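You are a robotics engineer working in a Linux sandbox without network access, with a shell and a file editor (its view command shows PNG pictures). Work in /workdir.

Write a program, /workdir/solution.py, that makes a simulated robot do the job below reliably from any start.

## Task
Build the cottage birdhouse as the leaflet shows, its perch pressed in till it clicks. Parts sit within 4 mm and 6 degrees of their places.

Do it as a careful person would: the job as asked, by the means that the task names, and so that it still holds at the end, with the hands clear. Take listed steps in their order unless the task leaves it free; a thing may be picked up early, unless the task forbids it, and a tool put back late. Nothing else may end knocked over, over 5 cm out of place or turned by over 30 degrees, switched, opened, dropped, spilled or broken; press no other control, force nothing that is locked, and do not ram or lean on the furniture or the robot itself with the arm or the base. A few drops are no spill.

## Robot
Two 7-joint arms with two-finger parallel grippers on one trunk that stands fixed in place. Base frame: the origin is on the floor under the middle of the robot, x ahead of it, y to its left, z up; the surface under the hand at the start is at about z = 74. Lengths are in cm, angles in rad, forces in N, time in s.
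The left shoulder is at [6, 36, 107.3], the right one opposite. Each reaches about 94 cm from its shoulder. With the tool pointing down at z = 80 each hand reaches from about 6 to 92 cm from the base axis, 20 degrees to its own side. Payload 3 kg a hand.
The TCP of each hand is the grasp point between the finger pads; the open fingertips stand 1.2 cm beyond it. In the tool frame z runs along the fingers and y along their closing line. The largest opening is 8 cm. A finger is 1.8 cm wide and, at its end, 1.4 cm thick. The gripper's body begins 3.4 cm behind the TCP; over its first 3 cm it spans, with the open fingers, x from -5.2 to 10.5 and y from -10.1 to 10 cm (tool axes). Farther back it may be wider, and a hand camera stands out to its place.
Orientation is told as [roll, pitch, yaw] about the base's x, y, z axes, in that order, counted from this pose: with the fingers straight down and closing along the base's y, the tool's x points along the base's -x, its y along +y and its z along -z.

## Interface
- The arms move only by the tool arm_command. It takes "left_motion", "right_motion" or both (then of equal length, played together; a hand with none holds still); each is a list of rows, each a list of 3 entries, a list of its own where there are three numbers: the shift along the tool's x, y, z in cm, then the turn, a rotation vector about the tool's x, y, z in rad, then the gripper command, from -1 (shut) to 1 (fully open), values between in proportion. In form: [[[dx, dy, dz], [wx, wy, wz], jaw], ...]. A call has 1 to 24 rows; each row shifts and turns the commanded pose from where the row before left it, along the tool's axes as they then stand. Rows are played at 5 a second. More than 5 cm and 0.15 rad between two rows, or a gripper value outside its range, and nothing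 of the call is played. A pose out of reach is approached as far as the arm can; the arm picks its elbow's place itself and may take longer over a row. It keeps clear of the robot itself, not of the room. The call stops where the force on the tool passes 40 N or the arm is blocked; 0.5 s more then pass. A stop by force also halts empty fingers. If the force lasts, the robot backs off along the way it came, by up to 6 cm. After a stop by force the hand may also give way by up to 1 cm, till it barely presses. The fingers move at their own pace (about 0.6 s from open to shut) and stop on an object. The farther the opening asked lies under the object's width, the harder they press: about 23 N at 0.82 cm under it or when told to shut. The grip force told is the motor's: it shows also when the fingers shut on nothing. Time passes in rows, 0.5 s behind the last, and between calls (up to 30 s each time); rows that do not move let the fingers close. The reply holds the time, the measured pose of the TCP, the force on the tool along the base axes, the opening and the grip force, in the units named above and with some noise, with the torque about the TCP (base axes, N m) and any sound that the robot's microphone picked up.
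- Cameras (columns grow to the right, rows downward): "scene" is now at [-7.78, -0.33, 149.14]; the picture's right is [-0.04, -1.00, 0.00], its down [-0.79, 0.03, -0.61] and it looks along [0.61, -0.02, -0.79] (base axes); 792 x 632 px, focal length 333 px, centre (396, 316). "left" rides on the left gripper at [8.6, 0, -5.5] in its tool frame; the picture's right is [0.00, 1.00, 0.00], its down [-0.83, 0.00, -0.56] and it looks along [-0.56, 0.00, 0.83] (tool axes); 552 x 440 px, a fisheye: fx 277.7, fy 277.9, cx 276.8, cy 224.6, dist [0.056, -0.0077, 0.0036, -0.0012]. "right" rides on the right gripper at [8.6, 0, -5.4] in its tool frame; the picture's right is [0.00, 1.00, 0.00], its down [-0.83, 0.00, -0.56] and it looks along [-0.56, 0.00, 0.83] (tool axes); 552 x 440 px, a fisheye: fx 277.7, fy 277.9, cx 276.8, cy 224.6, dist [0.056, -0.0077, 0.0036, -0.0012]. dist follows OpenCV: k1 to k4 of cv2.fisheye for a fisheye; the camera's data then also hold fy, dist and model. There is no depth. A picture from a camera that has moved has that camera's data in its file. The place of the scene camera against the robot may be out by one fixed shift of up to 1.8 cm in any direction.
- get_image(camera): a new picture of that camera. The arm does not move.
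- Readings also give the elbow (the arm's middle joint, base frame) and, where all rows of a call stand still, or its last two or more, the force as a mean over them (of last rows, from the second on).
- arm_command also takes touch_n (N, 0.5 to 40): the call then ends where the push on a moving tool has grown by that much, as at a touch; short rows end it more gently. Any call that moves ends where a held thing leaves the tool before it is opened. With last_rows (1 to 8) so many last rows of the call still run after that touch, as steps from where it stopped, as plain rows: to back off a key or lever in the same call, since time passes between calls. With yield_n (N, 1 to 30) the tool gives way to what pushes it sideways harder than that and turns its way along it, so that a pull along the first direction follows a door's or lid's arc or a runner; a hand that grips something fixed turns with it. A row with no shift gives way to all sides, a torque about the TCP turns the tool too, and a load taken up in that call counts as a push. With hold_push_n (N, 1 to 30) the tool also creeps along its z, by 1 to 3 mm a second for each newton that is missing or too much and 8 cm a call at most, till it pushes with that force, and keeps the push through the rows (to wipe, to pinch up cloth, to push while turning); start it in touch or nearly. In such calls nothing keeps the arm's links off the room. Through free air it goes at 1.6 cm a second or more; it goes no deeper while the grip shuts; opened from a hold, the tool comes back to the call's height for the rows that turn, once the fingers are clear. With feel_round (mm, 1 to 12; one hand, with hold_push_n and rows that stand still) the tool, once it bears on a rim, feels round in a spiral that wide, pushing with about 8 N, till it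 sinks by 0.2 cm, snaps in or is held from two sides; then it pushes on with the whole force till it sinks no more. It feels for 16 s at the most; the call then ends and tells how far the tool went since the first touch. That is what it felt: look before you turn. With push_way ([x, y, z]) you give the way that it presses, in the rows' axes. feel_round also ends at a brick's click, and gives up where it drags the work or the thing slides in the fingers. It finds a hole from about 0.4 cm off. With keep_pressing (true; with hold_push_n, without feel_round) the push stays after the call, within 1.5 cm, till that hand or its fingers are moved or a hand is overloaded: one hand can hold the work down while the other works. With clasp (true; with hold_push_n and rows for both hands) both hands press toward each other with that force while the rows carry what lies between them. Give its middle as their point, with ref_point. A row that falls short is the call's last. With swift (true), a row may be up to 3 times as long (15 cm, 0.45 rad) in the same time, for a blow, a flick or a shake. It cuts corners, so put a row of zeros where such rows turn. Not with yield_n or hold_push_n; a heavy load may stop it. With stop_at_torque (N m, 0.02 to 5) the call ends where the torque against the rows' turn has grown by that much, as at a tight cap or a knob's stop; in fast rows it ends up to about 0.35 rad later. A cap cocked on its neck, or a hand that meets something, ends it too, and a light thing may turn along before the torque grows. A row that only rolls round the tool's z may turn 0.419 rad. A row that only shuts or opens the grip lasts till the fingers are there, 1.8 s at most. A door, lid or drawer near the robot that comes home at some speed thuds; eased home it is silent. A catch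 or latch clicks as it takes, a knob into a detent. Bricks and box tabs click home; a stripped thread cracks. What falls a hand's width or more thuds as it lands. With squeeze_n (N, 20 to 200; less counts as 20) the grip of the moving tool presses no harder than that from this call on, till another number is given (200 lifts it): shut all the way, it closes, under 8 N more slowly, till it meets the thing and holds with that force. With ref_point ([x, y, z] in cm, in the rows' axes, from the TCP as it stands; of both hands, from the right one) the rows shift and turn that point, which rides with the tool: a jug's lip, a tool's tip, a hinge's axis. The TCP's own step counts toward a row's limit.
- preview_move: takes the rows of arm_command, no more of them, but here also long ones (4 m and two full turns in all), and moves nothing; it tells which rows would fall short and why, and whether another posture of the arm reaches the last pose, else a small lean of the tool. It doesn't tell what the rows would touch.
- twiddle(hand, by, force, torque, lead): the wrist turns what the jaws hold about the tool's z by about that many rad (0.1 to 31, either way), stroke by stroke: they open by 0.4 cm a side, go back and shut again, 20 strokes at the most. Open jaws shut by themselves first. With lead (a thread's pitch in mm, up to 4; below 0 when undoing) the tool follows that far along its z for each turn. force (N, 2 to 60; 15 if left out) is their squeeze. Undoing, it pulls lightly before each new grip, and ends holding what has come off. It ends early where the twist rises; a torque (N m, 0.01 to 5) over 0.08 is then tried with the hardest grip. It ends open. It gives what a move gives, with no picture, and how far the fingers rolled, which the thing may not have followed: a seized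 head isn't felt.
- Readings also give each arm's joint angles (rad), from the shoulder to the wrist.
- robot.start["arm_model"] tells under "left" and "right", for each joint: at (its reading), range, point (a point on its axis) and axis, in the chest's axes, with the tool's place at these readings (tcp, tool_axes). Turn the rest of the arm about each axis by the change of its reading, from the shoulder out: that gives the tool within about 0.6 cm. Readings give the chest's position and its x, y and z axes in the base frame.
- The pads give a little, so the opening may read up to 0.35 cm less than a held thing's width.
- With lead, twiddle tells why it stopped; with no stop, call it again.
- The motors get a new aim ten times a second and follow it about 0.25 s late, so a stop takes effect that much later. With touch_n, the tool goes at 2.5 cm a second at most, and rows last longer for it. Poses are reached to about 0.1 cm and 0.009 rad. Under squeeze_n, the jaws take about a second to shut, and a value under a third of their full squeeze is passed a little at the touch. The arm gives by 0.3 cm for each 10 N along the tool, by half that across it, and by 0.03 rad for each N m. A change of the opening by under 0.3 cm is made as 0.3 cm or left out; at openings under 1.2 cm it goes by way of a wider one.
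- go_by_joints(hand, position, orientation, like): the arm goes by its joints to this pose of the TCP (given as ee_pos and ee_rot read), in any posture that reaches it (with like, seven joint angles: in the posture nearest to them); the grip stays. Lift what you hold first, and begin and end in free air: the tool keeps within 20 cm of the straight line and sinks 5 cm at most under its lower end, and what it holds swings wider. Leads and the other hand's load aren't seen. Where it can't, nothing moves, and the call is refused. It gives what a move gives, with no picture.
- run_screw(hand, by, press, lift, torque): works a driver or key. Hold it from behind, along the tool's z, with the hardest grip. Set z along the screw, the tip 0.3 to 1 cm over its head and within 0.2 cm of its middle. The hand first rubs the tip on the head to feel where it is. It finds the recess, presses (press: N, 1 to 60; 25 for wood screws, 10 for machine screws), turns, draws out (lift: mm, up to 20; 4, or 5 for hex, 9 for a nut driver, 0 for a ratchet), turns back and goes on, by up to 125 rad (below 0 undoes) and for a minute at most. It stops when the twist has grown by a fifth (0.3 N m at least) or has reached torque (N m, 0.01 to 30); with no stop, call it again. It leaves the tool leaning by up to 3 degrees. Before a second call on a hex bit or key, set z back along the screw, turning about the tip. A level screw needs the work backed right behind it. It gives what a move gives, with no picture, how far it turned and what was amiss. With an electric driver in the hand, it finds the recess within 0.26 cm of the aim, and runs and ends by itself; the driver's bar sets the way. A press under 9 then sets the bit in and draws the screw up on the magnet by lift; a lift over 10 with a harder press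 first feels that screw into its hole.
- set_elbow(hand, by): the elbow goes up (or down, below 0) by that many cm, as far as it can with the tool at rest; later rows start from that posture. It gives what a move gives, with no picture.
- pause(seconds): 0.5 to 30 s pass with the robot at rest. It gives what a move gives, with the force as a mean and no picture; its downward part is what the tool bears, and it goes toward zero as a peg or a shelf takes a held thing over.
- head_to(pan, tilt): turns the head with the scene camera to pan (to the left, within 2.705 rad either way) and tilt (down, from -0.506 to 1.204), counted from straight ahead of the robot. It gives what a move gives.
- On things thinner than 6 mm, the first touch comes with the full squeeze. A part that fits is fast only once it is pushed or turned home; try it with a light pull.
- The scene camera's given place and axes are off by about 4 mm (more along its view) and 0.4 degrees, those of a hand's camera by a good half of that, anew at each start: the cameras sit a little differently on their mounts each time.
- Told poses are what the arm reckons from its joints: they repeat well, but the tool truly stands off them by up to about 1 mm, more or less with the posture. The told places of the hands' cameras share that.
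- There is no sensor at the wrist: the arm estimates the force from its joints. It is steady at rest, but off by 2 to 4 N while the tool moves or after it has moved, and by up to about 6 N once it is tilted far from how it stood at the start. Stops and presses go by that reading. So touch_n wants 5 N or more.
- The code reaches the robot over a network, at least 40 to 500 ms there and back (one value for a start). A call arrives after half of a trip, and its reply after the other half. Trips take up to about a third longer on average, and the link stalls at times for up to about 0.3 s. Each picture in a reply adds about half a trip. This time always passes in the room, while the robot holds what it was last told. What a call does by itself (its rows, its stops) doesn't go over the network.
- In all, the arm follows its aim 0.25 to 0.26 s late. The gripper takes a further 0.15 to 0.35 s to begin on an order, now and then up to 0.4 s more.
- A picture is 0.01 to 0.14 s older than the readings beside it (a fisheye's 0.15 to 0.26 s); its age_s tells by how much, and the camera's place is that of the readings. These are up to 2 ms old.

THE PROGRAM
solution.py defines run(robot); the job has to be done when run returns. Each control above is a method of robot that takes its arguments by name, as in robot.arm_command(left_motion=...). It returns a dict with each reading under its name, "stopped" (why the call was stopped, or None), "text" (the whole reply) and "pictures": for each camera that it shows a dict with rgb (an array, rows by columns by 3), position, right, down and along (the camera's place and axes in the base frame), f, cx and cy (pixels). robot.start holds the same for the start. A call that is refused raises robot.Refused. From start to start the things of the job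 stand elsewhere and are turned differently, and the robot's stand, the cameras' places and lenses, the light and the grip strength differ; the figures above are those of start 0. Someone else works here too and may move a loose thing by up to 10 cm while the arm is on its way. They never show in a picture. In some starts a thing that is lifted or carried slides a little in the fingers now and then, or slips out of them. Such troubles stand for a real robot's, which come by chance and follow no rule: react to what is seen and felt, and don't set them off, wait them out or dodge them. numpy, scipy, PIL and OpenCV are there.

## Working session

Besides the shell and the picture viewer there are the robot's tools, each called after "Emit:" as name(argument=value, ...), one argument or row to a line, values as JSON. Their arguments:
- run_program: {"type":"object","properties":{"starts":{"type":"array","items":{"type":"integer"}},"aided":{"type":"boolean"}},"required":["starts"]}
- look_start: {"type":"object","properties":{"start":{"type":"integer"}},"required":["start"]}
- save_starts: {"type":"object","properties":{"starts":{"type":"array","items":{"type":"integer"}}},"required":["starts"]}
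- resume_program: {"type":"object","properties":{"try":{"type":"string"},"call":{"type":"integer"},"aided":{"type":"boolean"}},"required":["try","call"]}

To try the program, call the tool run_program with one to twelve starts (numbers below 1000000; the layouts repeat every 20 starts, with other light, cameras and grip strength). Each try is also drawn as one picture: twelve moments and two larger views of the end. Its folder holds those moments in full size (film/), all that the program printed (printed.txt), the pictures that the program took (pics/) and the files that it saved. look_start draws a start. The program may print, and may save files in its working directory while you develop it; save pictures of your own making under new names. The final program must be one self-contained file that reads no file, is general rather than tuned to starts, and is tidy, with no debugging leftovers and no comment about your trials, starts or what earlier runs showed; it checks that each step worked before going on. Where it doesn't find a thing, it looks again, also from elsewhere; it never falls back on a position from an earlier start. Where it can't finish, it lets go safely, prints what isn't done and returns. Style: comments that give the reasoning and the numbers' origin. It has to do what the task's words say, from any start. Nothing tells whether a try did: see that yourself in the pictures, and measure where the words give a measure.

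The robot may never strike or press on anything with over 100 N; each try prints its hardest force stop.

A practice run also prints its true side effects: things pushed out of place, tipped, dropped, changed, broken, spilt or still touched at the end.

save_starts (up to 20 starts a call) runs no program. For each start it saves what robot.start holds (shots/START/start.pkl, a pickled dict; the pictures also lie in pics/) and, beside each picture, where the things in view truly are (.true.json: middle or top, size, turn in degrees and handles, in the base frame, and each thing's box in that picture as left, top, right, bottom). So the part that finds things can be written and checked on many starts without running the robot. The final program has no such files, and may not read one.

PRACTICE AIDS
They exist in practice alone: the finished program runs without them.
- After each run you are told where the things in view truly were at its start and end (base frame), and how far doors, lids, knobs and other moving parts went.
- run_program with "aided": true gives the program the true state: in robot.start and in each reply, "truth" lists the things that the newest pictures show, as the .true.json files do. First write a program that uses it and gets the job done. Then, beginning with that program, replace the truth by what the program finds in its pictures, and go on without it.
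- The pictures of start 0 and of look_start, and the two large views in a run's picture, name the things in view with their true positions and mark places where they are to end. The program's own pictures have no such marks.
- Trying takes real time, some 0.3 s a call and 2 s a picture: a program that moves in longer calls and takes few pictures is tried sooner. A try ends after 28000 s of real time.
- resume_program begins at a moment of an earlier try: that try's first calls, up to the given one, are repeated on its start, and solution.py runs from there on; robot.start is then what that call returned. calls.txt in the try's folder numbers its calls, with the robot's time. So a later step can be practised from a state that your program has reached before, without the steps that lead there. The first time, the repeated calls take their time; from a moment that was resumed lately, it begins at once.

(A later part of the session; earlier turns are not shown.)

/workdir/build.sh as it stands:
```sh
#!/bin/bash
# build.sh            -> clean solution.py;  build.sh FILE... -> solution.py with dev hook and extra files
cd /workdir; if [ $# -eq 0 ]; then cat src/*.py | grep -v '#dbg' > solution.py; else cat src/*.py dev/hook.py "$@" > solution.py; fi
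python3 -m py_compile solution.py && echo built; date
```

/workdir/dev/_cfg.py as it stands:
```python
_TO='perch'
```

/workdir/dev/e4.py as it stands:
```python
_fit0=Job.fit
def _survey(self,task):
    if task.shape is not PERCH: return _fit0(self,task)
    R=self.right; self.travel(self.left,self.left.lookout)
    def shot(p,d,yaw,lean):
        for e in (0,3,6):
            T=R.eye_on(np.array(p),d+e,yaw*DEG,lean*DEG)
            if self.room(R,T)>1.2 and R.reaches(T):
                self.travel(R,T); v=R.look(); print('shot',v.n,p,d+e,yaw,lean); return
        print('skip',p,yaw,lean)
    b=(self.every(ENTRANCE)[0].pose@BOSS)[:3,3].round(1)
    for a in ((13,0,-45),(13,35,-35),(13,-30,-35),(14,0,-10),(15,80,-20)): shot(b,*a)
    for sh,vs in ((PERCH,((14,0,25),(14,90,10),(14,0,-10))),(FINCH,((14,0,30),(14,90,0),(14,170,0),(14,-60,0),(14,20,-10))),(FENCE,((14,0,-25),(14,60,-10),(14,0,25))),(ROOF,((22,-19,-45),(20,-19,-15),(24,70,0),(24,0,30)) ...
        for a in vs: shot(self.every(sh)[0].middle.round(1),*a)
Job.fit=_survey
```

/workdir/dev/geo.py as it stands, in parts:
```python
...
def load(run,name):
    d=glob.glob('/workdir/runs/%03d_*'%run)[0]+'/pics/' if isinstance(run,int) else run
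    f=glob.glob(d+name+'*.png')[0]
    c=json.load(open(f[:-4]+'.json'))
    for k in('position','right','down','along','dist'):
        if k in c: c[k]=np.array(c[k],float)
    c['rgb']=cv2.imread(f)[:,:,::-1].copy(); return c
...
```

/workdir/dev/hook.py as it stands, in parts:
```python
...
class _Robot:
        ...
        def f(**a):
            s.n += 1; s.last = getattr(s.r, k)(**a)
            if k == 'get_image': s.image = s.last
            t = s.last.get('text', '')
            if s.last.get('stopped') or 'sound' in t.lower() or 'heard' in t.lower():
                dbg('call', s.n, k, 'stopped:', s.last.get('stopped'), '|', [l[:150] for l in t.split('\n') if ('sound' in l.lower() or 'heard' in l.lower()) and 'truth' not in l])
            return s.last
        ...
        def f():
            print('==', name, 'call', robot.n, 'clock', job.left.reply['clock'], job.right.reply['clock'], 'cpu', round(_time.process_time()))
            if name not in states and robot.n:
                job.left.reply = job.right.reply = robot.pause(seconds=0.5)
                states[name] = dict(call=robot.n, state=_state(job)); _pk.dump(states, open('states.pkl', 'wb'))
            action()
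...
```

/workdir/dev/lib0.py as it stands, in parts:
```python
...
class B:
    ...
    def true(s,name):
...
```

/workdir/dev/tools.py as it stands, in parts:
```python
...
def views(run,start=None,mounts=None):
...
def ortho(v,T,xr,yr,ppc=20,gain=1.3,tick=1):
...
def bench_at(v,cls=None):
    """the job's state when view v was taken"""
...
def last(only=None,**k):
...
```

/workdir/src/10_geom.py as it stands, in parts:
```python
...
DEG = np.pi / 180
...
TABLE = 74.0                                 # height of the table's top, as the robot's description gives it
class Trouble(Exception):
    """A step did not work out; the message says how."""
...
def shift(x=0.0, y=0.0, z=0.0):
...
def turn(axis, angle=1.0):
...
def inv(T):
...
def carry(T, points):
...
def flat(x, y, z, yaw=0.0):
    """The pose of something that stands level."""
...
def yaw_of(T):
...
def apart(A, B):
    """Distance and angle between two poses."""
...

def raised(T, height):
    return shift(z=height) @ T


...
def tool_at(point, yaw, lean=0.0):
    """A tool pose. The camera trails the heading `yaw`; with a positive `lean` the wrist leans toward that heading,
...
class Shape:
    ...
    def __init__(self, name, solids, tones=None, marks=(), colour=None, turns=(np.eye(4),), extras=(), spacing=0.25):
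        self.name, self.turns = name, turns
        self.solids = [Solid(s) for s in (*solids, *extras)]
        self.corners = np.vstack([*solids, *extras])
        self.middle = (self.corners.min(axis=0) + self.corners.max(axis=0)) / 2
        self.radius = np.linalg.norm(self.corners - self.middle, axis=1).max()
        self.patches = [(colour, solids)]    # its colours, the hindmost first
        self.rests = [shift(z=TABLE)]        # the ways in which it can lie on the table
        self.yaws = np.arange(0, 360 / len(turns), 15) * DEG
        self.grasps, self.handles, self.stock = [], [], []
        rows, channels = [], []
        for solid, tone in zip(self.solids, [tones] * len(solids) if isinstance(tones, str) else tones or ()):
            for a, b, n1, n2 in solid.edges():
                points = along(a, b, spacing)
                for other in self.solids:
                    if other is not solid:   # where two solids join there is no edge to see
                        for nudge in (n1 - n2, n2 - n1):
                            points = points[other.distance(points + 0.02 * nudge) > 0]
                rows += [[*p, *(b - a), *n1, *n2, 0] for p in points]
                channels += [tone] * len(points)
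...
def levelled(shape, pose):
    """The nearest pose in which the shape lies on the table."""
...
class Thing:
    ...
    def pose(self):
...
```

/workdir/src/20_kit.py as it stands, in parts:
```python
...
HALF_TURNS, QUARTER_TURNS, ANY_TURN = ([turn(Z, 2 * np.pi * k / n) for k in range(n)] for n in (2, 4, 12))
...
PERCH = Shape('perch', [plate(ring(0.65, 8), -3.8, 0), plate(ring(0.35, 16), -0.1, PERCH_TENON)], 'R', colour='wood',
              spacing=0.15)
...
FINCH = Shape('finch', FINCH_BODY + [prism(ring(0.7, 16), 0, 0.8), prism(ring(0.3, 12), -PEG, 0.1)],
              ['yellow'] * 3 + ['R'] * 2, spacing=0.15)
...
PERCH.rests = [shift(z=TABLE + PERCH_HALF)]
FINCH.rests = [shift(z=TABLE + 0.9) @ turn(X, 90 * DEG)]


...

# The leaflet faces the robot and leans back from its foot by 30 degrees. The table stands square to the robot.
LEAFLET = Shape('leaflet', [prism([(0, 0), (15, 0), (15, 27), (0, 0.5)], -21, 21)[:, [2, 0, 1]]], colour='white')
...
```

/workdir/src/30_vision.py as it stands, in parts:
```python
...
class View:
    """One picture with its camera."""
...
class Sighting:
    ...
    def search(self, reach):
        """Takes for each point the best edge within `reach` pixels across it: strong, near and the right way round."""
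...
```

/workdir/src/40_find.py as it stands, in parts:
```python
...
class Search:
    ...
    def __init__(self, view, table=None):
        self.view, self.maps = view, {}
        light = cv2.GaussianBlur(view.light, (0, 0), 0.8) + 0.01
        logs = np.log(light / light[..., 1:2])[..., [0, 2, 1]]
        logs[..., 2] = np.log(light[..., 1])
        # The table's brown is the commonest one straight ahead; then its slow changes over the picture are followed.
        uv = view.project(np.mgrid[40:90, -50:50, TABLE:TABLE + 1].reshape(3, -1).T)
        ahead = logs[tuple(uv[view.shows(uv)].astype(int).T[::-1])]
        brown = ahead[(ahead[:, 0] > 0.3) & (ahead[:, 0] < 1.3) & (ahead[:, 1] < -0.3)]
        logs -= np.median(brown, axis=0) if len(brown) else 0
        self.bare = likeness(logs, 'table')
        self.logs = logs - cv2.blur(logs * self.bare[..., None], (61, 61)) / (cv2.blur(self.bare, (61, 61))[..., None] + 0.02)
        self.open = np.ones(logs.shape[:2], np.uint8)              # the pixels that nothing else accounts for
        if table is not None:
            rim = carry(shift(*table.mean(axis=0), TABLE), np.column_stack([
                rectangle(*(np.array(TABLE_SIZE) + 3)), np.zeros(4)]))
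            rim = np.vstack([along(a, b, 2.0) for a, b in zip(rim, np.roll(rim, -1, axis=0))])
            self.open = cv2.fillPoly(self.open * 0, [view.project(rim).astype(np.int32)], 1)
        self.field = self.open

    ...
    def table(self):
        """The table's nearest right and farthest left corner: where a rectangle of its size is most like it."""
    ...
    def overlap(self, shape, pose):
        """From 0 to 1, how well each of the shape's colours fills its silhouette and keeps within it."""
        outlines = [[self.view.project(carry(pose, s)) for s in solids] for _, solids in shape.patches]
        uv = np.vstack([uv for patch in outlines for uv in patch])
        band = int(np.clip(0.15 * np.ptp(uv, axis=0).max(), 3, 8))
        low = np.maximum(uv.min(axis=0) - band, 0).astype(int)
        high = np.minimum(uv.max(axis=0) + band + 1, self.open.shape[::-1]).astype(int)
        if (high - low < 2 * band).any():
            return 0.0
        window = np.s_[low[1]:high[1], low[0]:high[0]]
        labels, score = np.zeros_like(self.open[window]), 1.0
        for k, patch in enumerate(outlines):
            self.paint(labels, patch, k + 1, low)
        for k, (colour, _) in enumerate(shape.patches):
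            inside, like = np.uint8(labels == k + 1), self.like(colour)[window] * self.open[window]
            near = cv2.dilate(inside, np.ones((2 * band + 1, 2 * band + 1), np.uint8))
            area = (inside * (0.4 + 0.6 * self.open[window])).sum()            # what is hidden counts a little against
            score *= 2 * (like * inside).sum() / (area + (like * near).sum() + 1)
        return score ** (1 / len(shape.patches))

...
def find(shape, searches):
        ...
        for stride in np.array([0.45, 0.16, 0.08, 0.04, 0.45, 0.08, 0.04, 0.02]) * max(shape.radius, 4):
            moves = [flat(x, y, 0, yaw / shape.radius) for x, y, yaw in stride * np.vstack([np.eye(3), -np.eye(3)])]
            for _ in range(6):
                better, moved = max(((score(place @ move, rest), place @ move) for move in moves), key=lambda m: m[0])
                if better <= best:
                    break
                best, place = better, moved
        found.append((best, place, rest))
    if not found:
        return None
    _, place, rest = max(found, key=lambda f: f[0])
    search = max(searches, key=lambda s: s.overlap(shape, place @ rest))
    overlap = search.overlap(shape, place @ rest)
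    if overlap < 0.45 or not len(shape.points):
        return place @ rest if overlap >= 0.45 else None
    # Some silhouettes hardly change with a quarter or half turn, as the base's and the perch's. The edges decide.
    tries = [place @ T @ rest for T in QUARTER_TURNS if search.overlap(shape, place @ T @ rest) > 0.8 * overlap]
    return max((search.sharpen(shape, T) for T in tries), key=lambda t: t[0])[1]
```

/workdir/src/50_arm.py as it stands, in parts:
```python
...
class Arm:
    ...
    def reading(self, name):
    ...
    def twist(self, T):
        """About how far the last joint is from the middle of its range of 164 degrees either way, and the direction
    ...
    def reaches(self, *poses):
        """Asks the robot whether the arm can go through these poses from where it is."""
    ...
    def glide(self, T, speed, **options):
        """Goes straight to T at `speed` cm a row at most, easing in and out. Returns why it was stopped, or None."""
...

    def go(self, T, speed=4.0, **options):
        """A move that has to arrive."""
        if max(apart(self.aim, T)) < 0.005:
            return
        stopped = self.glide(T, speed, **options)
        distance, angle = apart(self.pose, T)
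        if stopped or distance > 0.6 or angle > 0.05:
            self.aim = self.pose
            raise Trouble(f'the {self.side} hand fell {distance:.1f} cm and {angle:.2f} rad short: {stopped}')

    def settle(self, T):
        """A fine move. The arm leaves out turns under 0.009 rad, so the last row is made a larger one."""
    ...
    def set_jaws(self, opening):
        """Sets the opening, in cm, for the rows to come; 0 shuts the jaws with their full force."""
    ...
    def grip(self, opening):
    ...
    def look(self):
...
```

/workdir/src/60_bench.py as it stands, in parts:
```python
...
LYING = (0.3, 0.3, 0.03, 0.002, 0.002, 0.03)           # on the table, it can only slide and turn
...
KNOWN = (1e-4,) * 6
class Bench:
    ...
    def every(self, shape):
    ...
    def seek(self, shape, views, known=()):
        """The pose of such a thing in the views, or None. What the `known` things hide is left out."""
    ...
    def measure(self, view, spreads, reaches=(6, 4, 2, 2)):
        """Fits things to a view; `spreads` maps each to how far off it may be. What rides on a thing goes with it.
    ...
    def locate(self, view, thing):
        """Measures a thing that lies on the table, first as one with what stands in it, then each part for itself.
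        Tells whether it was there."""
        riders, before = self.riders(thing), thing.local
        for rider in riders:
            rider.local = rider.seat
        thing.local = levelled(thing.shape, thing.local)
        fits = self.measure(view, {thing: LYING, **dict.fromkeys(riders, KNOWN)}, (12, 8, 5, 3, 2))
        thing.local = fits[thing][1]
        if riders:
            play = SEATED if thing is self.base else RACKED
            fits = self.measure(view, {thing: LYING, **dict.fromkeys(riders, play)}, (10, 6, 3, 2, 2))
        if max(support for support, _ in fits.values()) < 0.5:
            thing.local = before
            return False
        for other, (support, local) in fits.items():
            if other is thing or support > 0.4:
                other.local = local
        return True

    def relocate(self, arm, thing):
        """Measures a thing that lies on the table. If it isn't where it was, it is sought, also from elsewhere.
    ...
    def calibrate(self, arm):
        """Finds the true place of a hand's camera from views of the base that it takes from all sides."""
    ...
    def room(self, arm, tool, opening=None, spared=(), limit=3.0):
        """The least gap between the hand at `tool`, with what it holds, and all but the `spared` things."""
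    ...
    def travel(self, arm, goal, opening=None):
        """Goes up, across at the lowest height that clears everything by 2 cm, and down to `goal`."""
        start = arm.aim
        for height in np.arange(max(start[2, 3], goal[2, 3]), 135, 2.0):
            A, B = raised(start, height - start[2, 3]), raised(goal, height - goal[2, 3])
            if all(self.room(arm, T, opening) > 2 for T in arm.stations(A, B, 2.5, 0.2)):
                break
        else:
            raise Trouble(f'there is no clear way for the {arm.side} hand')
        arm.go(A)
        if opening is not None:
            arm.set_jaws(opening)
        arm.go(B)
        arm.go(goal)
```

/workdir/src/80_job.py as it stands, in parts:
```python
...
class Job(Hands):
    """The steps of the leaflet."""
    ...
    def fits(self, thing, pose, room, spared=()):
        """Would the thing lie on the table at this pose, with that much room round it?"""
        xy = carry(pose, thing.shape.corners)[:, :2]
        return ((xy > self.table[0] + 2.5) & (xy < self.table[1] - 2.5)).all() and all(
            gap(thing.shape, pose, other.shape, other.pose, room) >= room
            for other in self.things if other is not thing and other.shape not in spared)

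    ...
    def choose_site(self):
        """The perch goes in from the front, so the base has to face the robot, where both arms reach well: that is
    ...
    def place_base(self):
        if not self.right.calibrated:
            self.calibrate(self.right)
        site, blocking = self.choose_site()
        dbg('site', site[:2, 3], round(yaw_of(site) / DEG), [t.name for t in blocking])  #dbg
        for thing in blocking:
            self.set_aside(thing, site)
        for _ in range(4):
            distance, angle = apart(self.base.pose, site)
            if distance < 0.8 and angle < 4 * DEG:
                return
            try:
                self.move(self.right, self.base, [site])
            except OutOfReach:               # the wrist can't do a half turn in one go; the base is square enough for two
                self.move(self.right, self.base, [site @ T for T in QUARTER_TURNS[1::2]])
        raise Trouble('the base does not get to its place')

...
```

View /workdir/view/a.png

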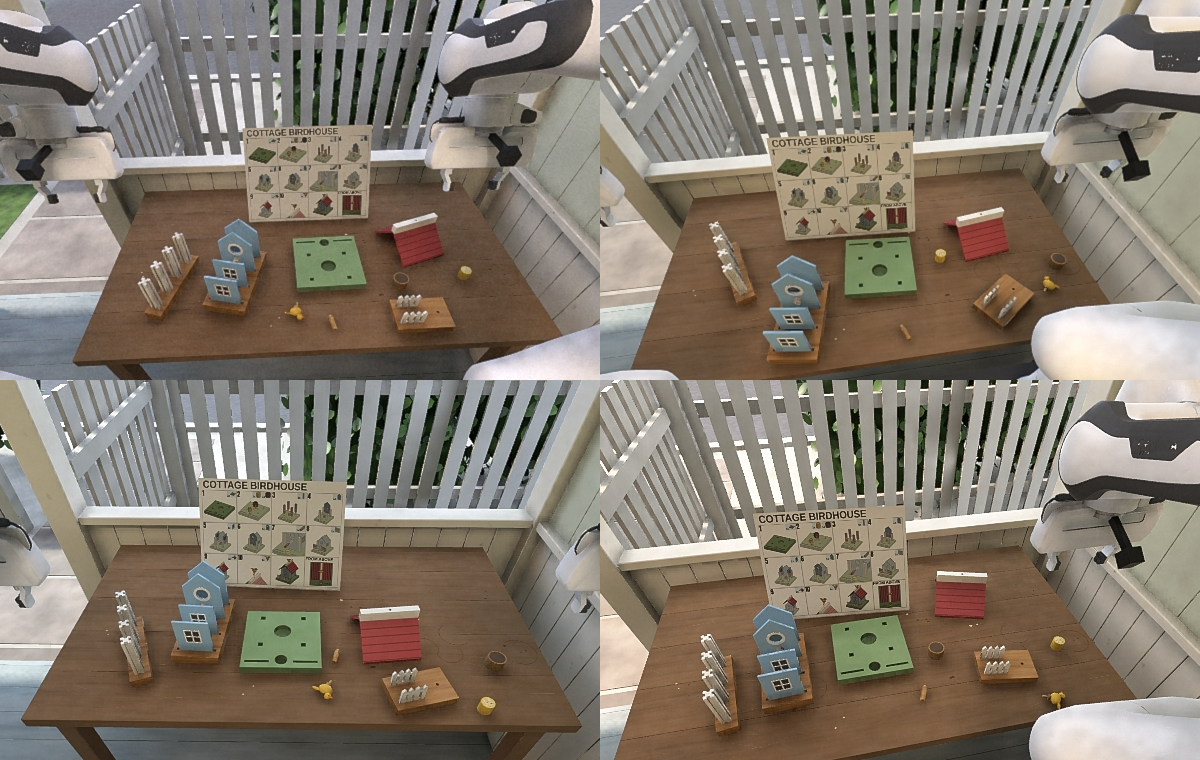

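```bash
cd /workdir && python3 - <<'E'
import re
def sub(f,a,b,n=1):
    s=open(f).read(); assert s.count(a)>=1,(f,a); open(f,'w').write(s.replace(a,b,n))
sub('src/40_find.py',"        self.view, self.maps = view, {}\n","        self.view, self.bounds, self.maps = view, table, {}\n")
sub('src/40_find.py',"""            return 0.0
        return sum(search""","""            return 0.0
        corners = carry(place @ rest, shape.corners)[:, :2]
        if searches[0].bounds is not None and not within(corners, searches[0].bounds, -3):
            return 0.0
        return sum(search""")
sub('src/40_find.py',"""    if not found:
        return None
    _, place, rest = max(found, key=lambda f: f[0])
""","""    best, place, rest = max(found, key=lambda f: f[0], default=(0, None, None))
    if best == 0:
        return None
""")
sub('src/10_geom.py',"def raised(T, height):",'''def within(points, bounds, margin):
    return ((points > bounds[0] + margin) & (points < bounds[1] - margin)).all()


def about(point, T):
    """The turn T, made about a point."""
    return shift(*point) @ T @ shift(*-np.asarray(point, float))


def raised(T, height):''')
sub('src/10_geom.py',"        self.grasps, self.handles, self.stock = [], [], []\n","        self.grasps, self.handles, self.stock = [], [], []\n        self.mistakes = []                   # turns that leave it so much the same that they pass from afar\n")
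sub('src/80_job.py',"""        xy = carry(pose, thing.shape.corners)[:, :2]
        return ((xy > self.table[0] + 2.5) & (xy < self.table[1] - 2.5)).all() and all(""","""        return within(carry(pose, thing.shape.corners)[:, :2], self.table, 2.5) and all(""")
sub('src/80_job.py',"""        if not self.right.calibrated:
            self.calibrate(self.right)
        site, blocking = self.choose_site()
""","""        site, blocking = self.choose_site()
        if not self.right.calibrated:
            self.calibrate(self.right)
""")
sub('src/20_kit.py',"FINCH.rests = [shift(z=TABLE + 0.9) @ turn(X, 90 * DEG)]\n","""FINCH.rests = [shift(z=TABLE + 0.9) @ turn(X, roll * DEG) for roll in (90, -90)]
PERCH.mistakes = [about(PERCH.middle, turn(Z, np.pi))]
FINCH.mistakes = [about((0, 0, 1.85), turn(axis, np.pi)) for axis in (X, Y, Z)]
""")
sub('src/20_kit.py',"# The leaflet faces","FENCE_RACK.mistakes = HALF_TURNS[1:]\n\n# The leaflet faces")
sub('src/60_bench.py',"""        thing.local = levelled(thing.shape, thing.local)
        fits = self.measure(view, {thing: LYING, **dict.fromkeys(riders, KNOWN)}, (12, 8, 5, 3, 2))
        thing.local = fits[thing][1]
""","""        tries = []
        for T in [np.eye(4)] + thing.shape.mistakes:
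            thing.local = levelled(thing.shape, before @ T)
            tries.append(self.measure(view, {thing: LYING, **dict.fromkeys(riders, KNOWN)}, (12, 8, 5, 3, 2)))
        fits = max(tries, key=lambda fits: fits[thing][0])
        thing.local = fits[thing][1]
""")
sub('src/50_arm.py',"""    def go(self, T, speed=4.0, **options):
        \"\"\"A move that has to arrive.\"\"\"
        if max(apart(self.aim, T)) < 0.005:
            return
        stopped = self.glide(T, speed, **options)
        distance, angle = apart(self.pose, T)
        if stopped or distance > 0.6 or angle > 0.05:
            self.aim = self.pose
            raise Trouble(f'the {self.side} hand fell {distance:.1f} cm and {angle:.2f} rad short: {stopped}')
""","""    def go(self, T, speed=4.0, slack=0.5, **options):
        \"\"\"A move that has to arrive within `slack`.\"\"\"
        for _ in range(2):
            stopped = self.glide(T, speed, **options) if max(apart(self.aim, T)) > 0.005 else None
            distance, angle = apart(self.pose, T)
            if distance > 0.5 or angle > 0.05:
                self.aim = self.pose
            if stopped or distance < slack and angle < slack / 10:
                break
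        if stopped or distance > slack or angle > slack / 10:
            raise Trouble(f'the {self.side} hand fell {distance:.1f} cm and {angle:.2f} rad short: {stopped}')
""")
sub('src/60_bench.py',"""        \"\"\"Goes up, across at the lowest height that clears everything by 2 cm, and down to `goal`.\"\"\"
        start = arm.aim
        for height in np.arange(max(start[2, 3], goal[2, 3]), 135, 2.0):
            A, B = raised(start, height - start[2, 3]), raised(goal, height - goal[2, 3])
""","""        \"\"\"Goes up, across at the lowest height that clears everything by 2 cm, and down to `goal`.\"\"\"
        start = arm.aim
        # From high up it comes down to 8 cm over the goal on the way, as the arm reaches farther there.
        for height in np.arange(max(min(start[2, 3], goal[2, 3] + 8), goal[2, 3]), 135, 2.0):
            A, B = raised(start, max(height - start[2, 3], 0)), raised(goal, height - goal[2, 3])
""")
sub('src/60_bench.py',"""        arm.go(A)
        if opening is not None:
            arm.set_jaws(opening)
        arm.go(B)
""","""        arm.go(A, slack=1.5)
        if opening is not None:
            arm.set_jaws(opening)
        arm.go(B, slack=1.5)
""")
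E
cat > /tmp/a.py <<'E'
exec(open('dev/tools.py').read())
d='runs/016_start43/pics/'
sc=View(dict(json.load(open(d+'006_scene.json')),rgb=cv2.imread(d+'006_scene.png')[:,:,::-1]))
vs=views(16,43); b=bench_at(vs[-1]); b.things=[t for t in b.things if t.shape is not LEAFLET]
sc.pose=shift(*b.head_shift)@sc.pose
p=b.seek(LEAFLET,[sc,vs[0],vs[1]],b.things); print(p)
for v in (sc,vs[0],vs[1]): print(v.search.overlap(LEAFLET,flat(83,-10,74,-90*DEG)))
E
python3 /tmp/a.py
```

```text
[[-0.005  1.     0.    82.931]
 [-1.    -0.005  0.    -9.433]
 [ 0.     0.     1.    74.   ]
 [ 0.     0.     0.     1.   ]]
0.6447151722275318
0.1634087167212148
0.025407373986767654
```

```bash
cd /workdir && python3 dev/mk.py -t perch dev/e4.py
```

```text
built
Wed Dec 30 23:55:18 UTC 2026
```

Emit:
run_program(
  starts=[40,43],
  aided=true,
)

```text
start 40: the program ran to its end; ended at 456 s after 321 calls; force stops 0; side effects: none; picture: runs/017_start40/film.png
truly, at the start (base frame, cm): birdhouse base middle [65.3, 2.4, 75.1], turned -2.0 degrees; nest plug middle [36.4, -45.1, 75.5], turned 44.0 degrees; seed cake middle [32.3, -13.9, 75.5], turned -149.0 degrees; corner post middle [35.7, 41.5, 80.8], turned -107.0 degrees; corner post middle [41.3, 39.8, 80.8], turned -107.0 degrees; corner post middle [46.8, 38.0, 80.8], turned -107.0 degrees; corner post middle [52.3, 36.3, 80.8], turned -107.0 degrees; window wall middle [31.3, 20.7, 80.3], turned -89.0 degrees; window wall middle [37.3, 20.9, 80.3], turned -89.0 degrees; entrance wall middle [42.8, 20.9, 82.9], turned -89.0 degrees; gable wall middle [49.0, 21.1, 82.9], turned -89.0 degrees; picket fence middle [34.3, -27.7, 77.4], turned -98.0 degrees; picket fence middle [39.5, -28.5, 77.4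], turned -98.0 degrees; birdhouse roof middle [54.9, -31.1, 79.0], turned 178.0 degrees; carved finch middle [43.6, -6.1, 74.9], turned 55.0 degrees; perch middle [43.1, -13.6, 74.6], turned -100.0 degrees
truly, at the end (base frame, cm): birdhouse base middle [59.8, -0.1, 75.1], turned -90.0 degrees; nest plug middle [62.3, 0.0, 76.3], turned 93.0 degrees; seed cake middle [52.1, -0.1, 76.3], turned -149.0 degrees; corner post middle [57.3, 5.5, 80.8], turned 180.0 degrees; corner post middle [57.2, -5.5, 80.8], turned 180.0 degrees; corner post middle [67.3, 5.4, 80.8], turned 180.0 degrees; corner post middle [67.2, -5.6, 80.8], turned 180.0 degrees; window wall middle [31.3, 20.2, 80.3], turned -89.0 degrees; window wall middle [37.3, 20.9, 80.3], turned -89.0 degrees; entrance wall middle [42.8, 20.9, 82.9], turned -89.0 degrees; gable wall middle [67.3, -0.1, 84.3], turned -90.0 degrees; picket fence middle [34.3, -27.7, 77.4], turned -98.0 degrees; picket fence middle [39.5, -28.5, 77.4], turned -98.0 degrees; birdhouse roof middle [54.9, -31.1, 79.0], turned 178.0 degrees; carved finch middle [43.6, -6.1, 74.9], turned 55.0 degrees; perch middle [43.1, -13.6, 74.6], turned -100.0 degrees
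t 0.18 [ 1.6 -1.5  2. ]
   . rel [-0.01   0.029  0.038]
   . fit 47 | base 0.99 -0.02 0.02 0.01 r -3 1 -1 | gable wall 1.00 0.00 0.00 0.00 r 0 0 0 | corner post 0.82 -0.00 0.00 -0.00 r 0 0 0 | corner post 1.00 -0.00 -0.00 -0.00 r 0 0 0 | corner post 0.99 -0.00 -0.00 -0.00 r 0 0 0 | corner post 0.98 -0.00 0.00 -0.00 r 0 0 0 | seed cake 0.66 0.00 -0.00 0.00 r 0 0 0 | nest plug 0.99 0.00 -0.00 0.00 r 0 0 0
   . fit 47 | base 0.99 0.01 -0.01 0.02 r 0 0 2 | gable wall 1.00 0.02 0.00 0.01 r 0 0 0 | corner post 0.79 -0.02 -0.01 -0.01 r 1 0 -7 | corner post 1.00 -0.01 -0.01 -0.00 r 0 0 -1 | corner post 0.99 -0.03 -0.02 -0.01 r 0 0 0 | corner post 0.98 -0.03 0.02 -0.01 r -1 0 -2 | seed cake 0.92 0.07 0.01 0.01 r 0 0 0 | nest plug 1.00 -0.01 -0.03 0.01 r 0 0 0
== window wall 1 call 308 clock 436.5 390.9 cpu 19
   . fit 48 | rack of the walls 0.81 0.02 -0.08 0.03 r -2 1 1 | window wall 0.92 -0.00 -0.00 -0.00 r 0 0 0 | window wall 0.76 -0.00 0.00 0.00 r 0 0 0 | entrance wall 0.50 -0.00 0.00 0.00 r 0 0 0
   . fit 48 | rack of the walls 0.92 -0.01 -0.05 0.02 r 0 0 0 | window wall 0.93 -0.01 -0.00 -0.00 r -1 0 -1 | window wall 0.97 -0.10 0.02 -0.01 r 0 -1 -3 | entrance wall 0.97 -0.12 0.03 0.01 r 0 2 2
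   . width window wall 0.6 [ 1.6 -0.1 -0.6] 42.7
   . call 321 arm_command stopped: stopped in row 5 (left hand): the held thing left the tool; the commanded pose is now the measured one | []
Traceback (most recent call last):
  File "solution.py", line 1476, in _dev_run
    for _, f in steps: f()
                       ~^^
  File "solution.py", line 1469, in f
    action()
    ~~~~~~^^
  File "solution.py", line 1484, in _survey
    if task.shape is not PERCH: return _fit0(self,task)
                                       ~~~~~^^^^^^^^^^^
  File "solution.py", line 1377, in fit
    self.insert(arm, seat, task.depth, posts)
    ~~~~~~~~~~~^^^^^^^^^^^^^^^^^^^^^^^^^^^^^^
  File "solution.py", line 1226, in insert
    self.travel(arm, raised(self.base.pose @ seat, depth + 2.5) @ inv(thing.local))
    ~~~~~~~~~~~^^^^^^^^^^^^^^^^^^^^^^^^^^^^^^^^^^^^^^^^^^^^^^^^^^^^^^^^^^^^^^^^^^^^
  File "solution.py", line 1091, in travel
    arm.go(A, slack=1.5)
    ~~~~~~^^^^^^^^^^^^^^
  File "solution.py", line 864, in go
    raise Trouble(f'the {self.side} hand fell {distance:.1f} cm and {angle:.2f} rad short: {stopped}')
<run_path>.Trouble: the left hand fell 1.7 cm and 0.00 rad short: stopped in row 5 (left hand): the held thing left the tool; the commanded pose is now the measured one

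start 43: the program ran to its end; ended at 82 s after 57 calls; force stops 0; side effects: none; picture: runs/017_start43/film.png
truly, at the start (base frame, cm): birdhouse base middle [61.3, -14.0, 75.1], turned 91.0 degrees; nest plug middle [52.1, -34.3, 75.5], turned -153.0 degrees; seed cake middle [54.2, -54.2, 75.5], turned 38.0 degrees; corner post middle [46.3, 34.1, 80.8], turned -107.0 degrees; corner post middle [51.9, 32.4, 80.8], turned -107.0 degrees; corner post middle [57.4, 30.7, 80.8], turned -107.0 degrees; corner post middle [63.0, 29.0, 80.8], turned -107.0 degrees; window wall middle [46.9, 15.5, 80.3], turned -104.0 degrees; window wall middle [52.8, 14.0, 80.3], turned -104.0 degrees; entrance wall middle [58.1, 12.7, 82.9], turned -104.0 degrees; gable wall middle [64.1, 11.2, 82.9], turned -104.0 degrees; picket fence middle [38.0, -33.7, 77.4], turned -89.0 degrees; picket fence middle [43.2, -33.7, 77.4], turned -89.0 degrees; birdhouse roof middle [69.2, -41.6, 79.0], turned -162.0 degrees; carved finch middle [43.9, -3.1, 74.9], turned -100.0 degrees; perch middle [39.7, -13.0, 74.6], turned -79.0 degrees
truly, at the end (base frame, cm): birdhouse base middle [61.3, -14.0, 75.1], turned 91.0 degrees; nest plug middle [52.1, -34.3, 75.5], turned -153.0 degrees; seed cake middle [54.2, -54.2, 75.5], turned 38.0 degrees; corner post middle [46.3, 34.1, 80.8], turned -107.0 degrees; corner post middle [51.9, 32.4, 80.8], turned -107.0 degrees; corner post middle [57.4, 30.7, 80.8], turned -107.0 degrees; corner post middle [63.0, 29.0, 80.8], turned -107.0 degrees; window wall middle [46.9, 15.5, 80.3], turned -104.0 degrees; window wall middle [52.8, 14.0, 80.3], turned -104.0 degrees; entrance wall middle [58.1, 12.7, 82.9], turned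 -104.0 degrees; gable wall middle [64.1, 11.2, 82.9], turned -104.0 degrees; picket fence middle [38.0, -33.7, 77.4], turned -89.0 degrees; picket fence middle [43.2, -33.7, 77.4], turned -89.0 degrees; birdhouse roof middle [69.2, -41.6, 79.0], turned -162.0 degrees; carved finch middle [42.0, -2.9, 74.9], turned -95.0 degrees; perch middle [39.7, -13.0, 74.6], turned -79.0 degrees
== survey call 0 clock 0.0 0.0 cpu 1
== base call 9 clock 8.2 9.5 cpu 9
   . fit 2 | base 1.00 -0.36 -0.36 -0.07 r 0 2 3
   . calib right [-0.066 -0.08  -0.026  0.001 -0.     0.003 -0.154 -0.056 -0.06  -0.004  0.002 -0.002] [1. 1. 1. 1. 1. 1. 1.]
   . site [52. -6.] -90 ['finch', 'perch']
   . fit 9 | finch 0.79 -0.35 -0.29 -0.01 r 0 0 -1
   . fit 9 | finch 0.15 -0.18 -0.17 -0.00 r 0 0 -2
   . fit 9 | finch 0.22 -0.26 -0.34 -0.00 r 0 0 -5
   . fit 9 | finch 0.39 -0.39 -0.31 -0.00 r 0 0 6
   . width finch 1.26 [-0.5  0.4  1.6] 33.4
Traceback (most recent call last):
  File "solution.py", line 1476, in _dev_run
    for _, f in steps: f()
                       ~^^
  File "solution.py", line 1469, in f
    action()
    ~~~~~~^^
  File "solution.py", line 1352, in place_base
    self.set_aside(thing, site)
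    ~~~~~~~~~~~~~~^^^^^^^^^^^^^
  File "solution.py", line 1344, in set_aside
    self.move(arm, thing, good)
    ~~~~~~~~~^^^^^^^^^^^^^^^^^^
  File "solution.py", line 1170, in move
    target = self.fetch(arm, thing, targets, thing.shape.handles or thing.shape.grasps)
  File "solution.py", line 1154, in fetch
    raise Trouble(f'the jaws missed the {thing.name}')
<run_path>.Trouble: the jaws missed the finch
```

```bash
cd /workdir && cat > /tmp/a.py <<'E'
exec(open('dev/tools.py').read())
vs=views(17,43); v=vs[-1]; b=bench_at(v); f=b.every(FINCH)[0]
b.locate(v,f); T=flat(*f.pose[:2,3],74.9,yaw_of(f.pose)); print(f.pose)
b.measure(v,{f:LYING},(2,2))
A=last(k=450,rot=False); B=ortho(v,T,(-4,4),(-5.5,2.5),ppc=56)
sh=sorted(glob.glob('runs/017_start43/film/*'))
print(sh)
h=max(A.shape[0],B.shape[0]); pad=lambda a:np.pad(a,((0,h-a.shape[0]),(0,0),(0,0)))
cv2.imwrite('view/a.png',np.hstack([pad(A),pad(B)]))
E
python3 /tmp/a.py; tail -8 runs/017_start43/calls.txt
```

```text
   . fit 9 | finch 0.79 -0.35 -0.29 -0.01 r 0 0 -1
   . fit 9 | finch 0.15 -0.18 -0.17 -0.00 r 0 0 -2
   . fit 9 | finch 0.22 -0.26 -0.34 -0.00 r 0 0 -5
   . fit 9 | finch 0.39 -0.39 -0.31 -0.00 r 0 0 6
[[-0.166  0.    -0.986 45.253]
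 [-0.986  0.     0.166 -3.731]
 [ 0.     1.     0.    74.892]
 [ 0.     0.     0.     1.   ]]
   . fit 9 | finch 0.79 0.00 -0.00 -0.01 r 0 0 0
['runs/017_start43/film/00_0s.png', 'runs/017_start43/film/01_7s.png', 'runs/017_start43/film/02_19s.png', 'runs/017_start43/film/03_24s.png', 'runs/017_start43/film/04_30s.png', 'runs/017_start43/film/05_36s.png', 'runs/017_start43/film/06_47s.png', 'runs/017_start43/film/07_56s.png', 'runs/017_start43/film/08_64s.png', 'runs/017_start43/film/09_69s.png', 'runs/017_start43/film/10_80s.png', 'runs/017_start43/film/11_82s.png']
50 71.0 s arm_command
51 72.1 s pause
52 72.2 s get_image
53 74.1 s arm_command
54 75.1 s arm_command
55 78.3 s arm_command
56 80.5 s arm_command
57 82.3 s arm_command
```

View /workdir/view/a.png

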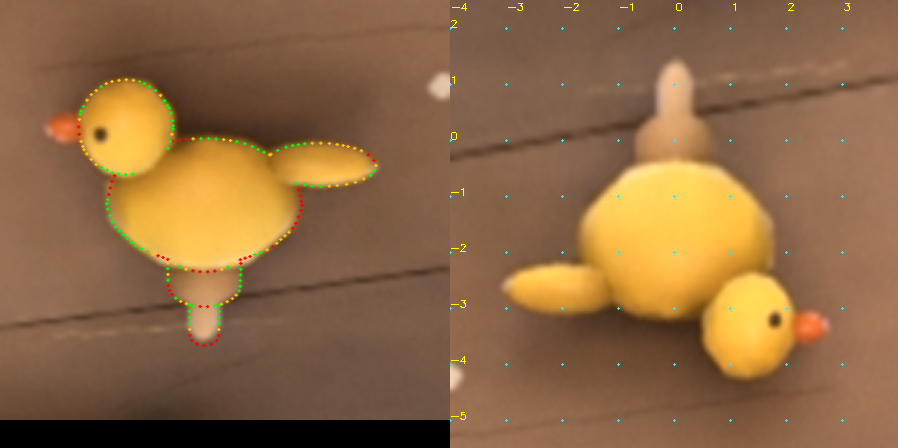

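```bash
cd /workdir
cat > dev/e5.py <<'E'
def _exp(self):
    R=self.right; self.calibrate(R); f=self.every(FINCH)[0]
    def attempt(z,th,lean,w,stages,x=0):
        for yaw in (90,-90):
            g=shift(x,0,z)@turn(Y,-th*DEG)@turn(X,-90*DEG)@tool_at((0,0,0.45 if not lean else .65),yaw*DEG,(lean if yaw==-90 else -lean)*DEG)
            if abs(R.twist(f.pose@g)[0])<150*DEG and self.room(R,f.pose@g,w,(f,))>.3: break
        self.travel(R,raised(f.pose@g,7),w); self.relocate(R,f)
        R.settle(raised(f.pose@g,5)); R.go(f.pose@g,.6,touch_n=8); print('at',yaw,R.look().n,R.pose[:3,3],R.reading('force'))
        for s in stages:
            R.grip(s); v=R.look(); print('closed',s,v.n,R.reading('grip_width'),R.reading('grip_force'),R.reading('force'))
            self.locate(v,f)
        R.grip(w); R.go(raised(R.aim,7)); self.relocate(R,f)
    attempt(3.0,6,0,7.4,(6.1,5.5,0),-.17)
    attempt(1.45,3,0,4.4,(3.8,3.3,0))
Job.place_base=_exp
E
python3 dev/mk.py -t base dev/e5.py
```

```text
built
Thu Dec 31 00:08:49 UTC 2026
```

Emit:
run_program(
  starts=[43],
  aided=true,
)

```text
start 43: the program ran to its end; ended at 102 s after 76 calls; force stops 0; side effects: none; picture: runs/018_start43/film.png
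truly, at the start (base frame, cm): birdhouse base middle [61.3, -14.0, 75.1], turned 91.0 degrees; nest plug middle [52.1, -34.3, 75.5], turned -153.0 degrees; seed cake middle [54.2, -54.2, 75.5], turned 38.0 degrees; corner post middle [46.3, 34.1, 80.8], turned -107.0 degrees; corner post middle [51.9, 32.4, 80.8], turned -107.0 degrees; corner post middle [57.4, 30.7, 80.8], turned -107.0 degrees; corner post middle [63.0, 29.0, 80.8], turned -107.0 degrees; window wall middle [46.9, 15.5, 80.3], turned -104.0 degrees; window wall middle [52.8, 14.0, 80.3], turned -104.0 degrees; entrance wall middle [58.1, 12.7, 82.9], turned -104.0 degrees; gable wall middle [64.1, 11.2, 82.9], turned -104.0 degrees; picket fence middle [38.0, -33.7, 77.4], turned -89.0 degrees; picket fence middle [43.2, -33.7, 77.4], turned -89.0 degrees; birdhouse roof middle [69.2, -41.6, 79.0], turned -162.0 degrees; carved finch middle [43.9, -3.1, 74.9], turned -100.0 degrees; perch middle [39.7, -13.0, 74.6], turned -79.0 degrees
truly, at the end (base frame, cm): birdhouse base middle [61.3, -14.0, 75.1], turned 91.0 degrees; nest plug middle [52.1, -34.3, 75.5], turned -153.0 degrees; seed cake middle [54.2, -54.2, 75.5], turned 38.0 degrees; corner post middle [46.3, 34.1, 80.8], turned -107.0 degrees; corner post middle [51.9, 32.4, 80.8], turned -107.0 degrees; corner post middle [57.4, 30.7, 80.8], turned -107.0 degrees; corner post middle [63.0, 29.0, 80.8], turned -107.0 degrees; window wall middle [46.9, 15.5, 80.3], turned -104.0 degrees; window wall middle [52.8, 14.0, 80.3], turned -104.0 degrees; entrance wall middle [58.1, 12.7, 82.9], turned -104.0 degrees; gable wall middle [64.1, 11.2, 82.9], turned -104.0 degrees; picket fence middle [38.0, -33.7, 77.4], turned -89.0 degrees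; picket fence middle [43.2, -33.7, 77.4], turned -89.0 degrees; birdhouse roof middle [69.2, -41.6, 79.0], turned -162.0 degrees; carved finch middle [43.9, -3.3, 74.9], turned -98.0 degrees; perch middle [39.7, -13.0, 74.6], turned -79.0 degrees
1.]
   . fit 9 | finch 0.77 -0.30 -0.21 -0.01 r 0 0 -5
   . fit 9 | finch 0.24 -0.21 -0.18 -0.00 r 0 0 -15
   . fit 9 | finch 0.28 -0.21 -0.20 -0.00 r 0 0 -5
   . fit 9 | finch 0.40 -0.28 -0.21 -0.01 r 0 0 0
at 90 10 [42.28 -3.01 75.38] [-0.6 -0.1  1.9]
closed 6.1 11 6.1 0.0 [-0.5 -0.1  1.9]
   . fit 11 | finch 0.40 0.19 -0.05 -0.00 r 0 0 -17
   . fit 11 | finch 0.23 0.08 0.05 0.01 r 0 0 17
   . fit 11 | finch 0.25 0.14 -0.08 0.00 r 0 0 -31
   . fit 11 | finch 0.37 0.20 -0.05 -0.00 r 0 0 8
closed 5.5 12 5.5 0.0 [-0.5 -0.2  1.8]
   . fit 12 | finch 0.45 0.15 -0.09 -0.00 r 0 0 -34
   . fit 12 | finch 0.22 0.03 0.07 0.01 r 0 0 27
   . fit 12 | finch 0.27 0.16 -0.09 0.00 r 0 0 -16
   . fit 12 | finch 0.34 0.19 -0.06 -0.00 r 0 0 10
closed 0 13 4.75 33.2 [-0.5 -0.1  1.9]
   . fit 13 | finch 0.45 0.20 -0.19 -0.00 r 0 0 1
   . fit 13 | finch 0.29 0.16 -0.25 0.01 r 0 0 -9
   . fit 13 | finch 0.29 0.16 -0.22 0.00 r 0 0 -12
   . fit 13 | finch 0.46 0.18 -0.21 0.00 r 0 0 9
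   . fit 14 | finch 0.77 0.01 -0.12 -0.00 r 0 0 18
   . fit 14 | finch 0.24 0.12 -0.13 -0.00 r 0 0 -18
   . fit 14 | finch 0.27 0.11 -0.19 0.00 r 0 0 6
   . fit 14 | finch 0.39 0.03 -0.14 -0.00 r 0 0 24
   . fit 15 | finch 0.80 -0.04 -0.01 -0.01 r 0 0 -1
   . fit 15 | finch 0.23 0.04 -0.01 -0.00 r 0 0 -12
   . fit 15 | finch 0.22 0.03 -0.00 0.00 r 0 0 -10
   . fit 15 | finch 0.46 -0.07 -0.03 -0.00 r 0 0 9
   . call 76 arm_command stopped: stopped in row 9 (right hand): the force on the tool changed by as much as was asked; the commanded pose now lies on the row's line, as far along as the tool got | []
Traceback (most recent call last):
  File "solution.py", line 1476, in _dev_run
    for _, f in steps: f()
                       ~^^
  File "solution.py", line 1469, in f
    action()
    ~~~~~~^^
  File "solution.py", line 1495, in _exp
    attempt(1.45,3,0,4.4,(3.8,3.3,0))
    ~~~~~~~^^^^^^^^^^^^^^^^^^^^^^^^^^
  File "solution.py", line 1489, in attempt
    R.settle(raised(f.pose@g,5)); R.go(f.pose@g,.6,touch_n=8); print('at',yaw,R.look().n,R.pose[:3,3],R.reading('force'))
                                  ~~~~^^^^^^^^^^^^^^^^^^^^^^^
  File "solution.py", line 864, in go
    raise Trouble(f'the {self.side} hand fell {distance:.1f} cm and {angle:.2f} rad short: {stopped}')
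<run_path>.Trouble: the right hand fell 1.6 cm and 0.00 rad short: stopped in row 9 (right hand): the force on the tool changed by as much as was asked; the commanded pose now lies on the row's line, as far along as the tool got
```

```bash
cd /workdir && cat > /tmp/a.py <<'E'
exec(open('dev/tools.py').read())
vs=views(18,43)
ims=[cv2.resize(np.clip(v.rgb[150:350,130:430,::-1]*1.1,0,255).astype('uint8'),None,fx=1.4,fy=1.4,interpolation=cv2.INTER_CUBIC) for v in (vs[10],vs[12],vs[13])]
cv2.imwrite('view/a.png',np.hstack(ims))
E
python3 /tmp/a.py
```

```text
(no output)
```

View /workdir/view/a.png

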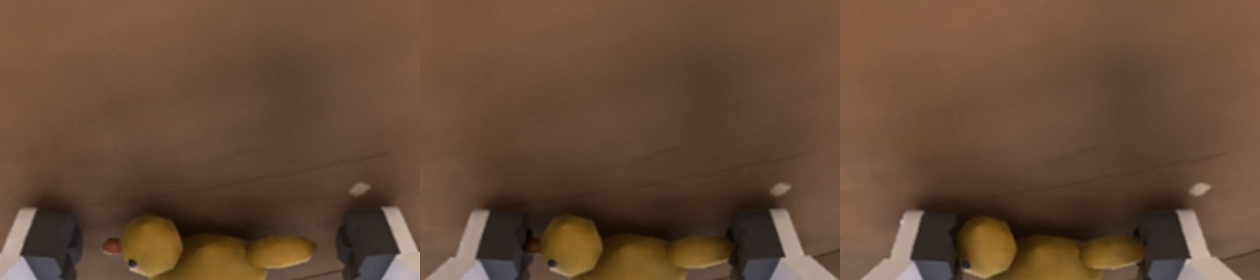

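```bash
cd /workdir && python3 -c "
import json
for t in json.load(open('shots/3/pics/000_scene.true.json'))['things']:
    if any(k in t['name'] for k in ('finch','perch','roof')): print(t)
"; ls runs/018_start43/film | tail -3; python3 -c "
import cv2
a=cv2.imread('runs/018_start43/film.png'); print(a.shape)"
```

```text
{'name': 'birdhouse roof', 'centre': [69.2, -41.6, 79.0], 'size': [17.6, 15.0, 10.0], 'yaw': -162.0, 'tilt': 0, 'foot_top_z': [74.0, 84.0], 'box': [471, 253, 540, 307]}
{'name': 'carved finch', 'centre': [43.9, -3.1, 74.9], 'size': [4.8, 1.8, 5.4], 'yaw': -100.0, 'tilt': 90, 'foot_top_z': [74.0, 75.8], 'box': [385, 342, 406, 360]}
{'name': 'perch', 'centre': [39.7, -13.0, 74.6], 'size': [1.3, 1.3, 4.6], 'yaw': -79.0, 'tilt': 90, 'foot_top_z': [74.0, 75.3], 'box': [429, 354, 438, 370]}
09_90s.png
10_96s.png
11_102s.png
(1000, 1280, 3)
```

View /workdir/runs/018_start43/film.png

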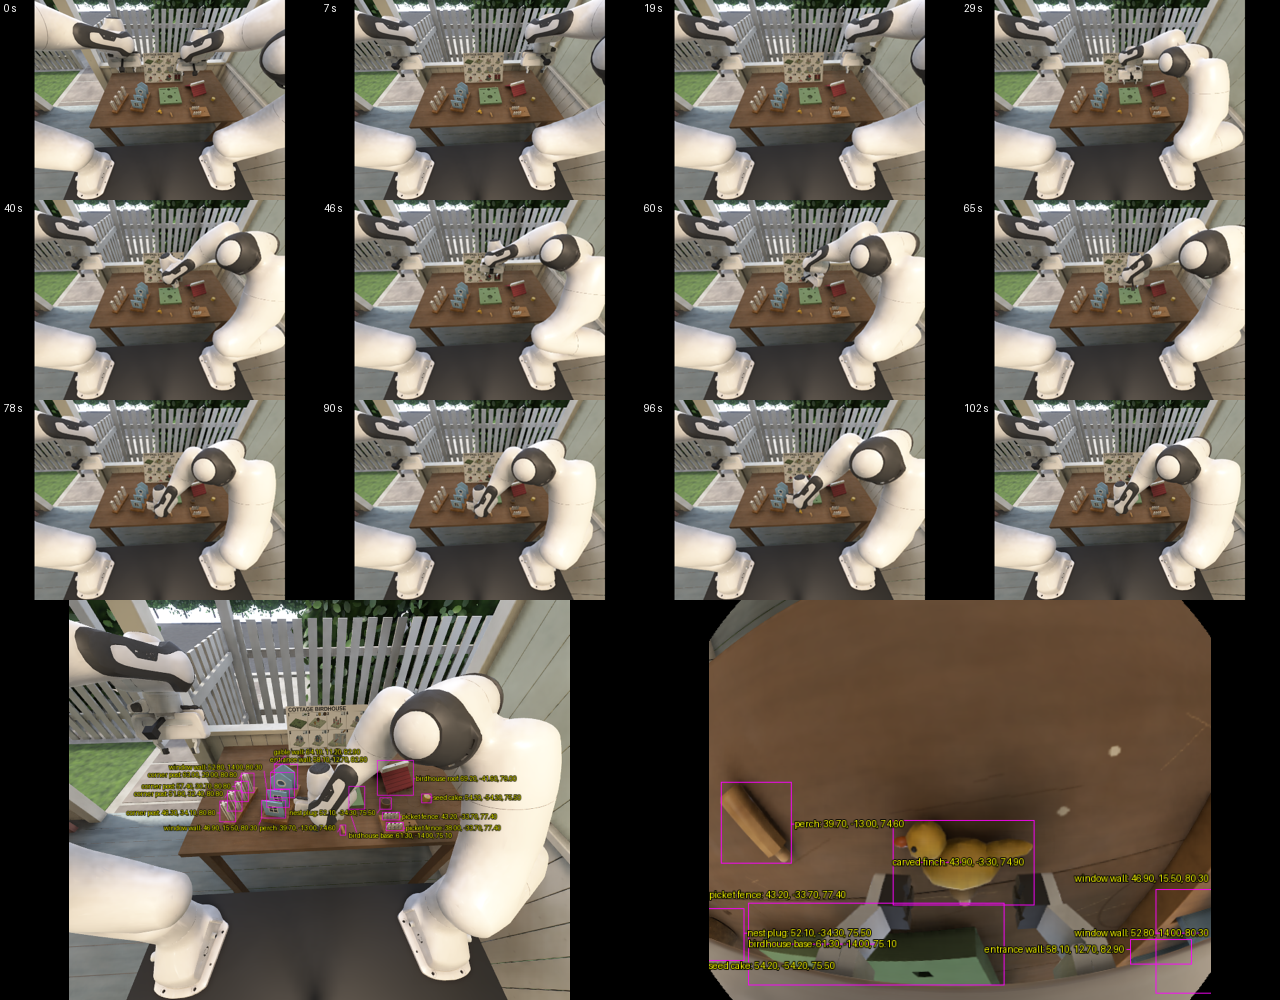

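```bash
cd /workdir && cat > dev/e5.py <<'E'
def _exp(self):
    R=self.right; self.calibrate(R); f=self.every(FINCH)[0]; FINCH.mistakes=[]
    def attempt(z,th,lean,w,x=-.15,lift=False):
        for yaw in (90,-90) if not lean else (-90,):
            g=shift(x,0,z)@turn(Y,-th*DEG)@turn(X,-90*DEG)@(tool_at((0,0,0.45),yaw*DEG) if not lean else tool_at((0,-.2,.7),yaw*DEG,lean*DEG))
            if abs(R.twist(f.pose@g)[0])<150*DEG and self.room(R,f.pose@g,w,(f,))>.3: break
        print('try',z,th,lean,R.twist(f.pose@g),self.room(R,f.pose@g,w,(f,)),R.reaches(f.pose@g))
        self.travel(R,raised(f.pose@g,7),w); self.relocate(R,f)
        R.settle(raised(f.pose@g,5)); R.go(f.pose@g,.6,touch_n=8)
        R.grip(0); print('closed',R.reading('grip_width'),R.reading('grip_force'),R.reading('force'))
        if lift:
            f.local=f.seat=inv(g); f.holder,R.load=R,f; R.go(raised(R.aim,5),1); v=R.look(); self.measure(v,{f:(.3,.3,.3,.1,.1,.1)},(8,5,3,2))
            T=flat(57,-6,100,-90*DEG)@g; print(R.twist(T),R.reaches(T)); self.travel(R,T); v=R.look(); self.measure(v,{f:(.3,.3,.3,.1,.1,.1)},(8,5,3,2)); print(R.reading('grip_width'),R.reading('joint angles'))
            return
        R.grip(w); R.go(raised(R.aim,7)); self.relocate(R,f)
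    for z in (3.7,2.8,2.1): attempt(z,0,0,6.4)
    attempt(2.8,0,45,6.4,lift=True)
Job.place_base=_exp
E
python3 dev/mk.py -t base dev/e5.py
```

```text
built
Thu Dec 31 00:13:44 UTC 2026
```

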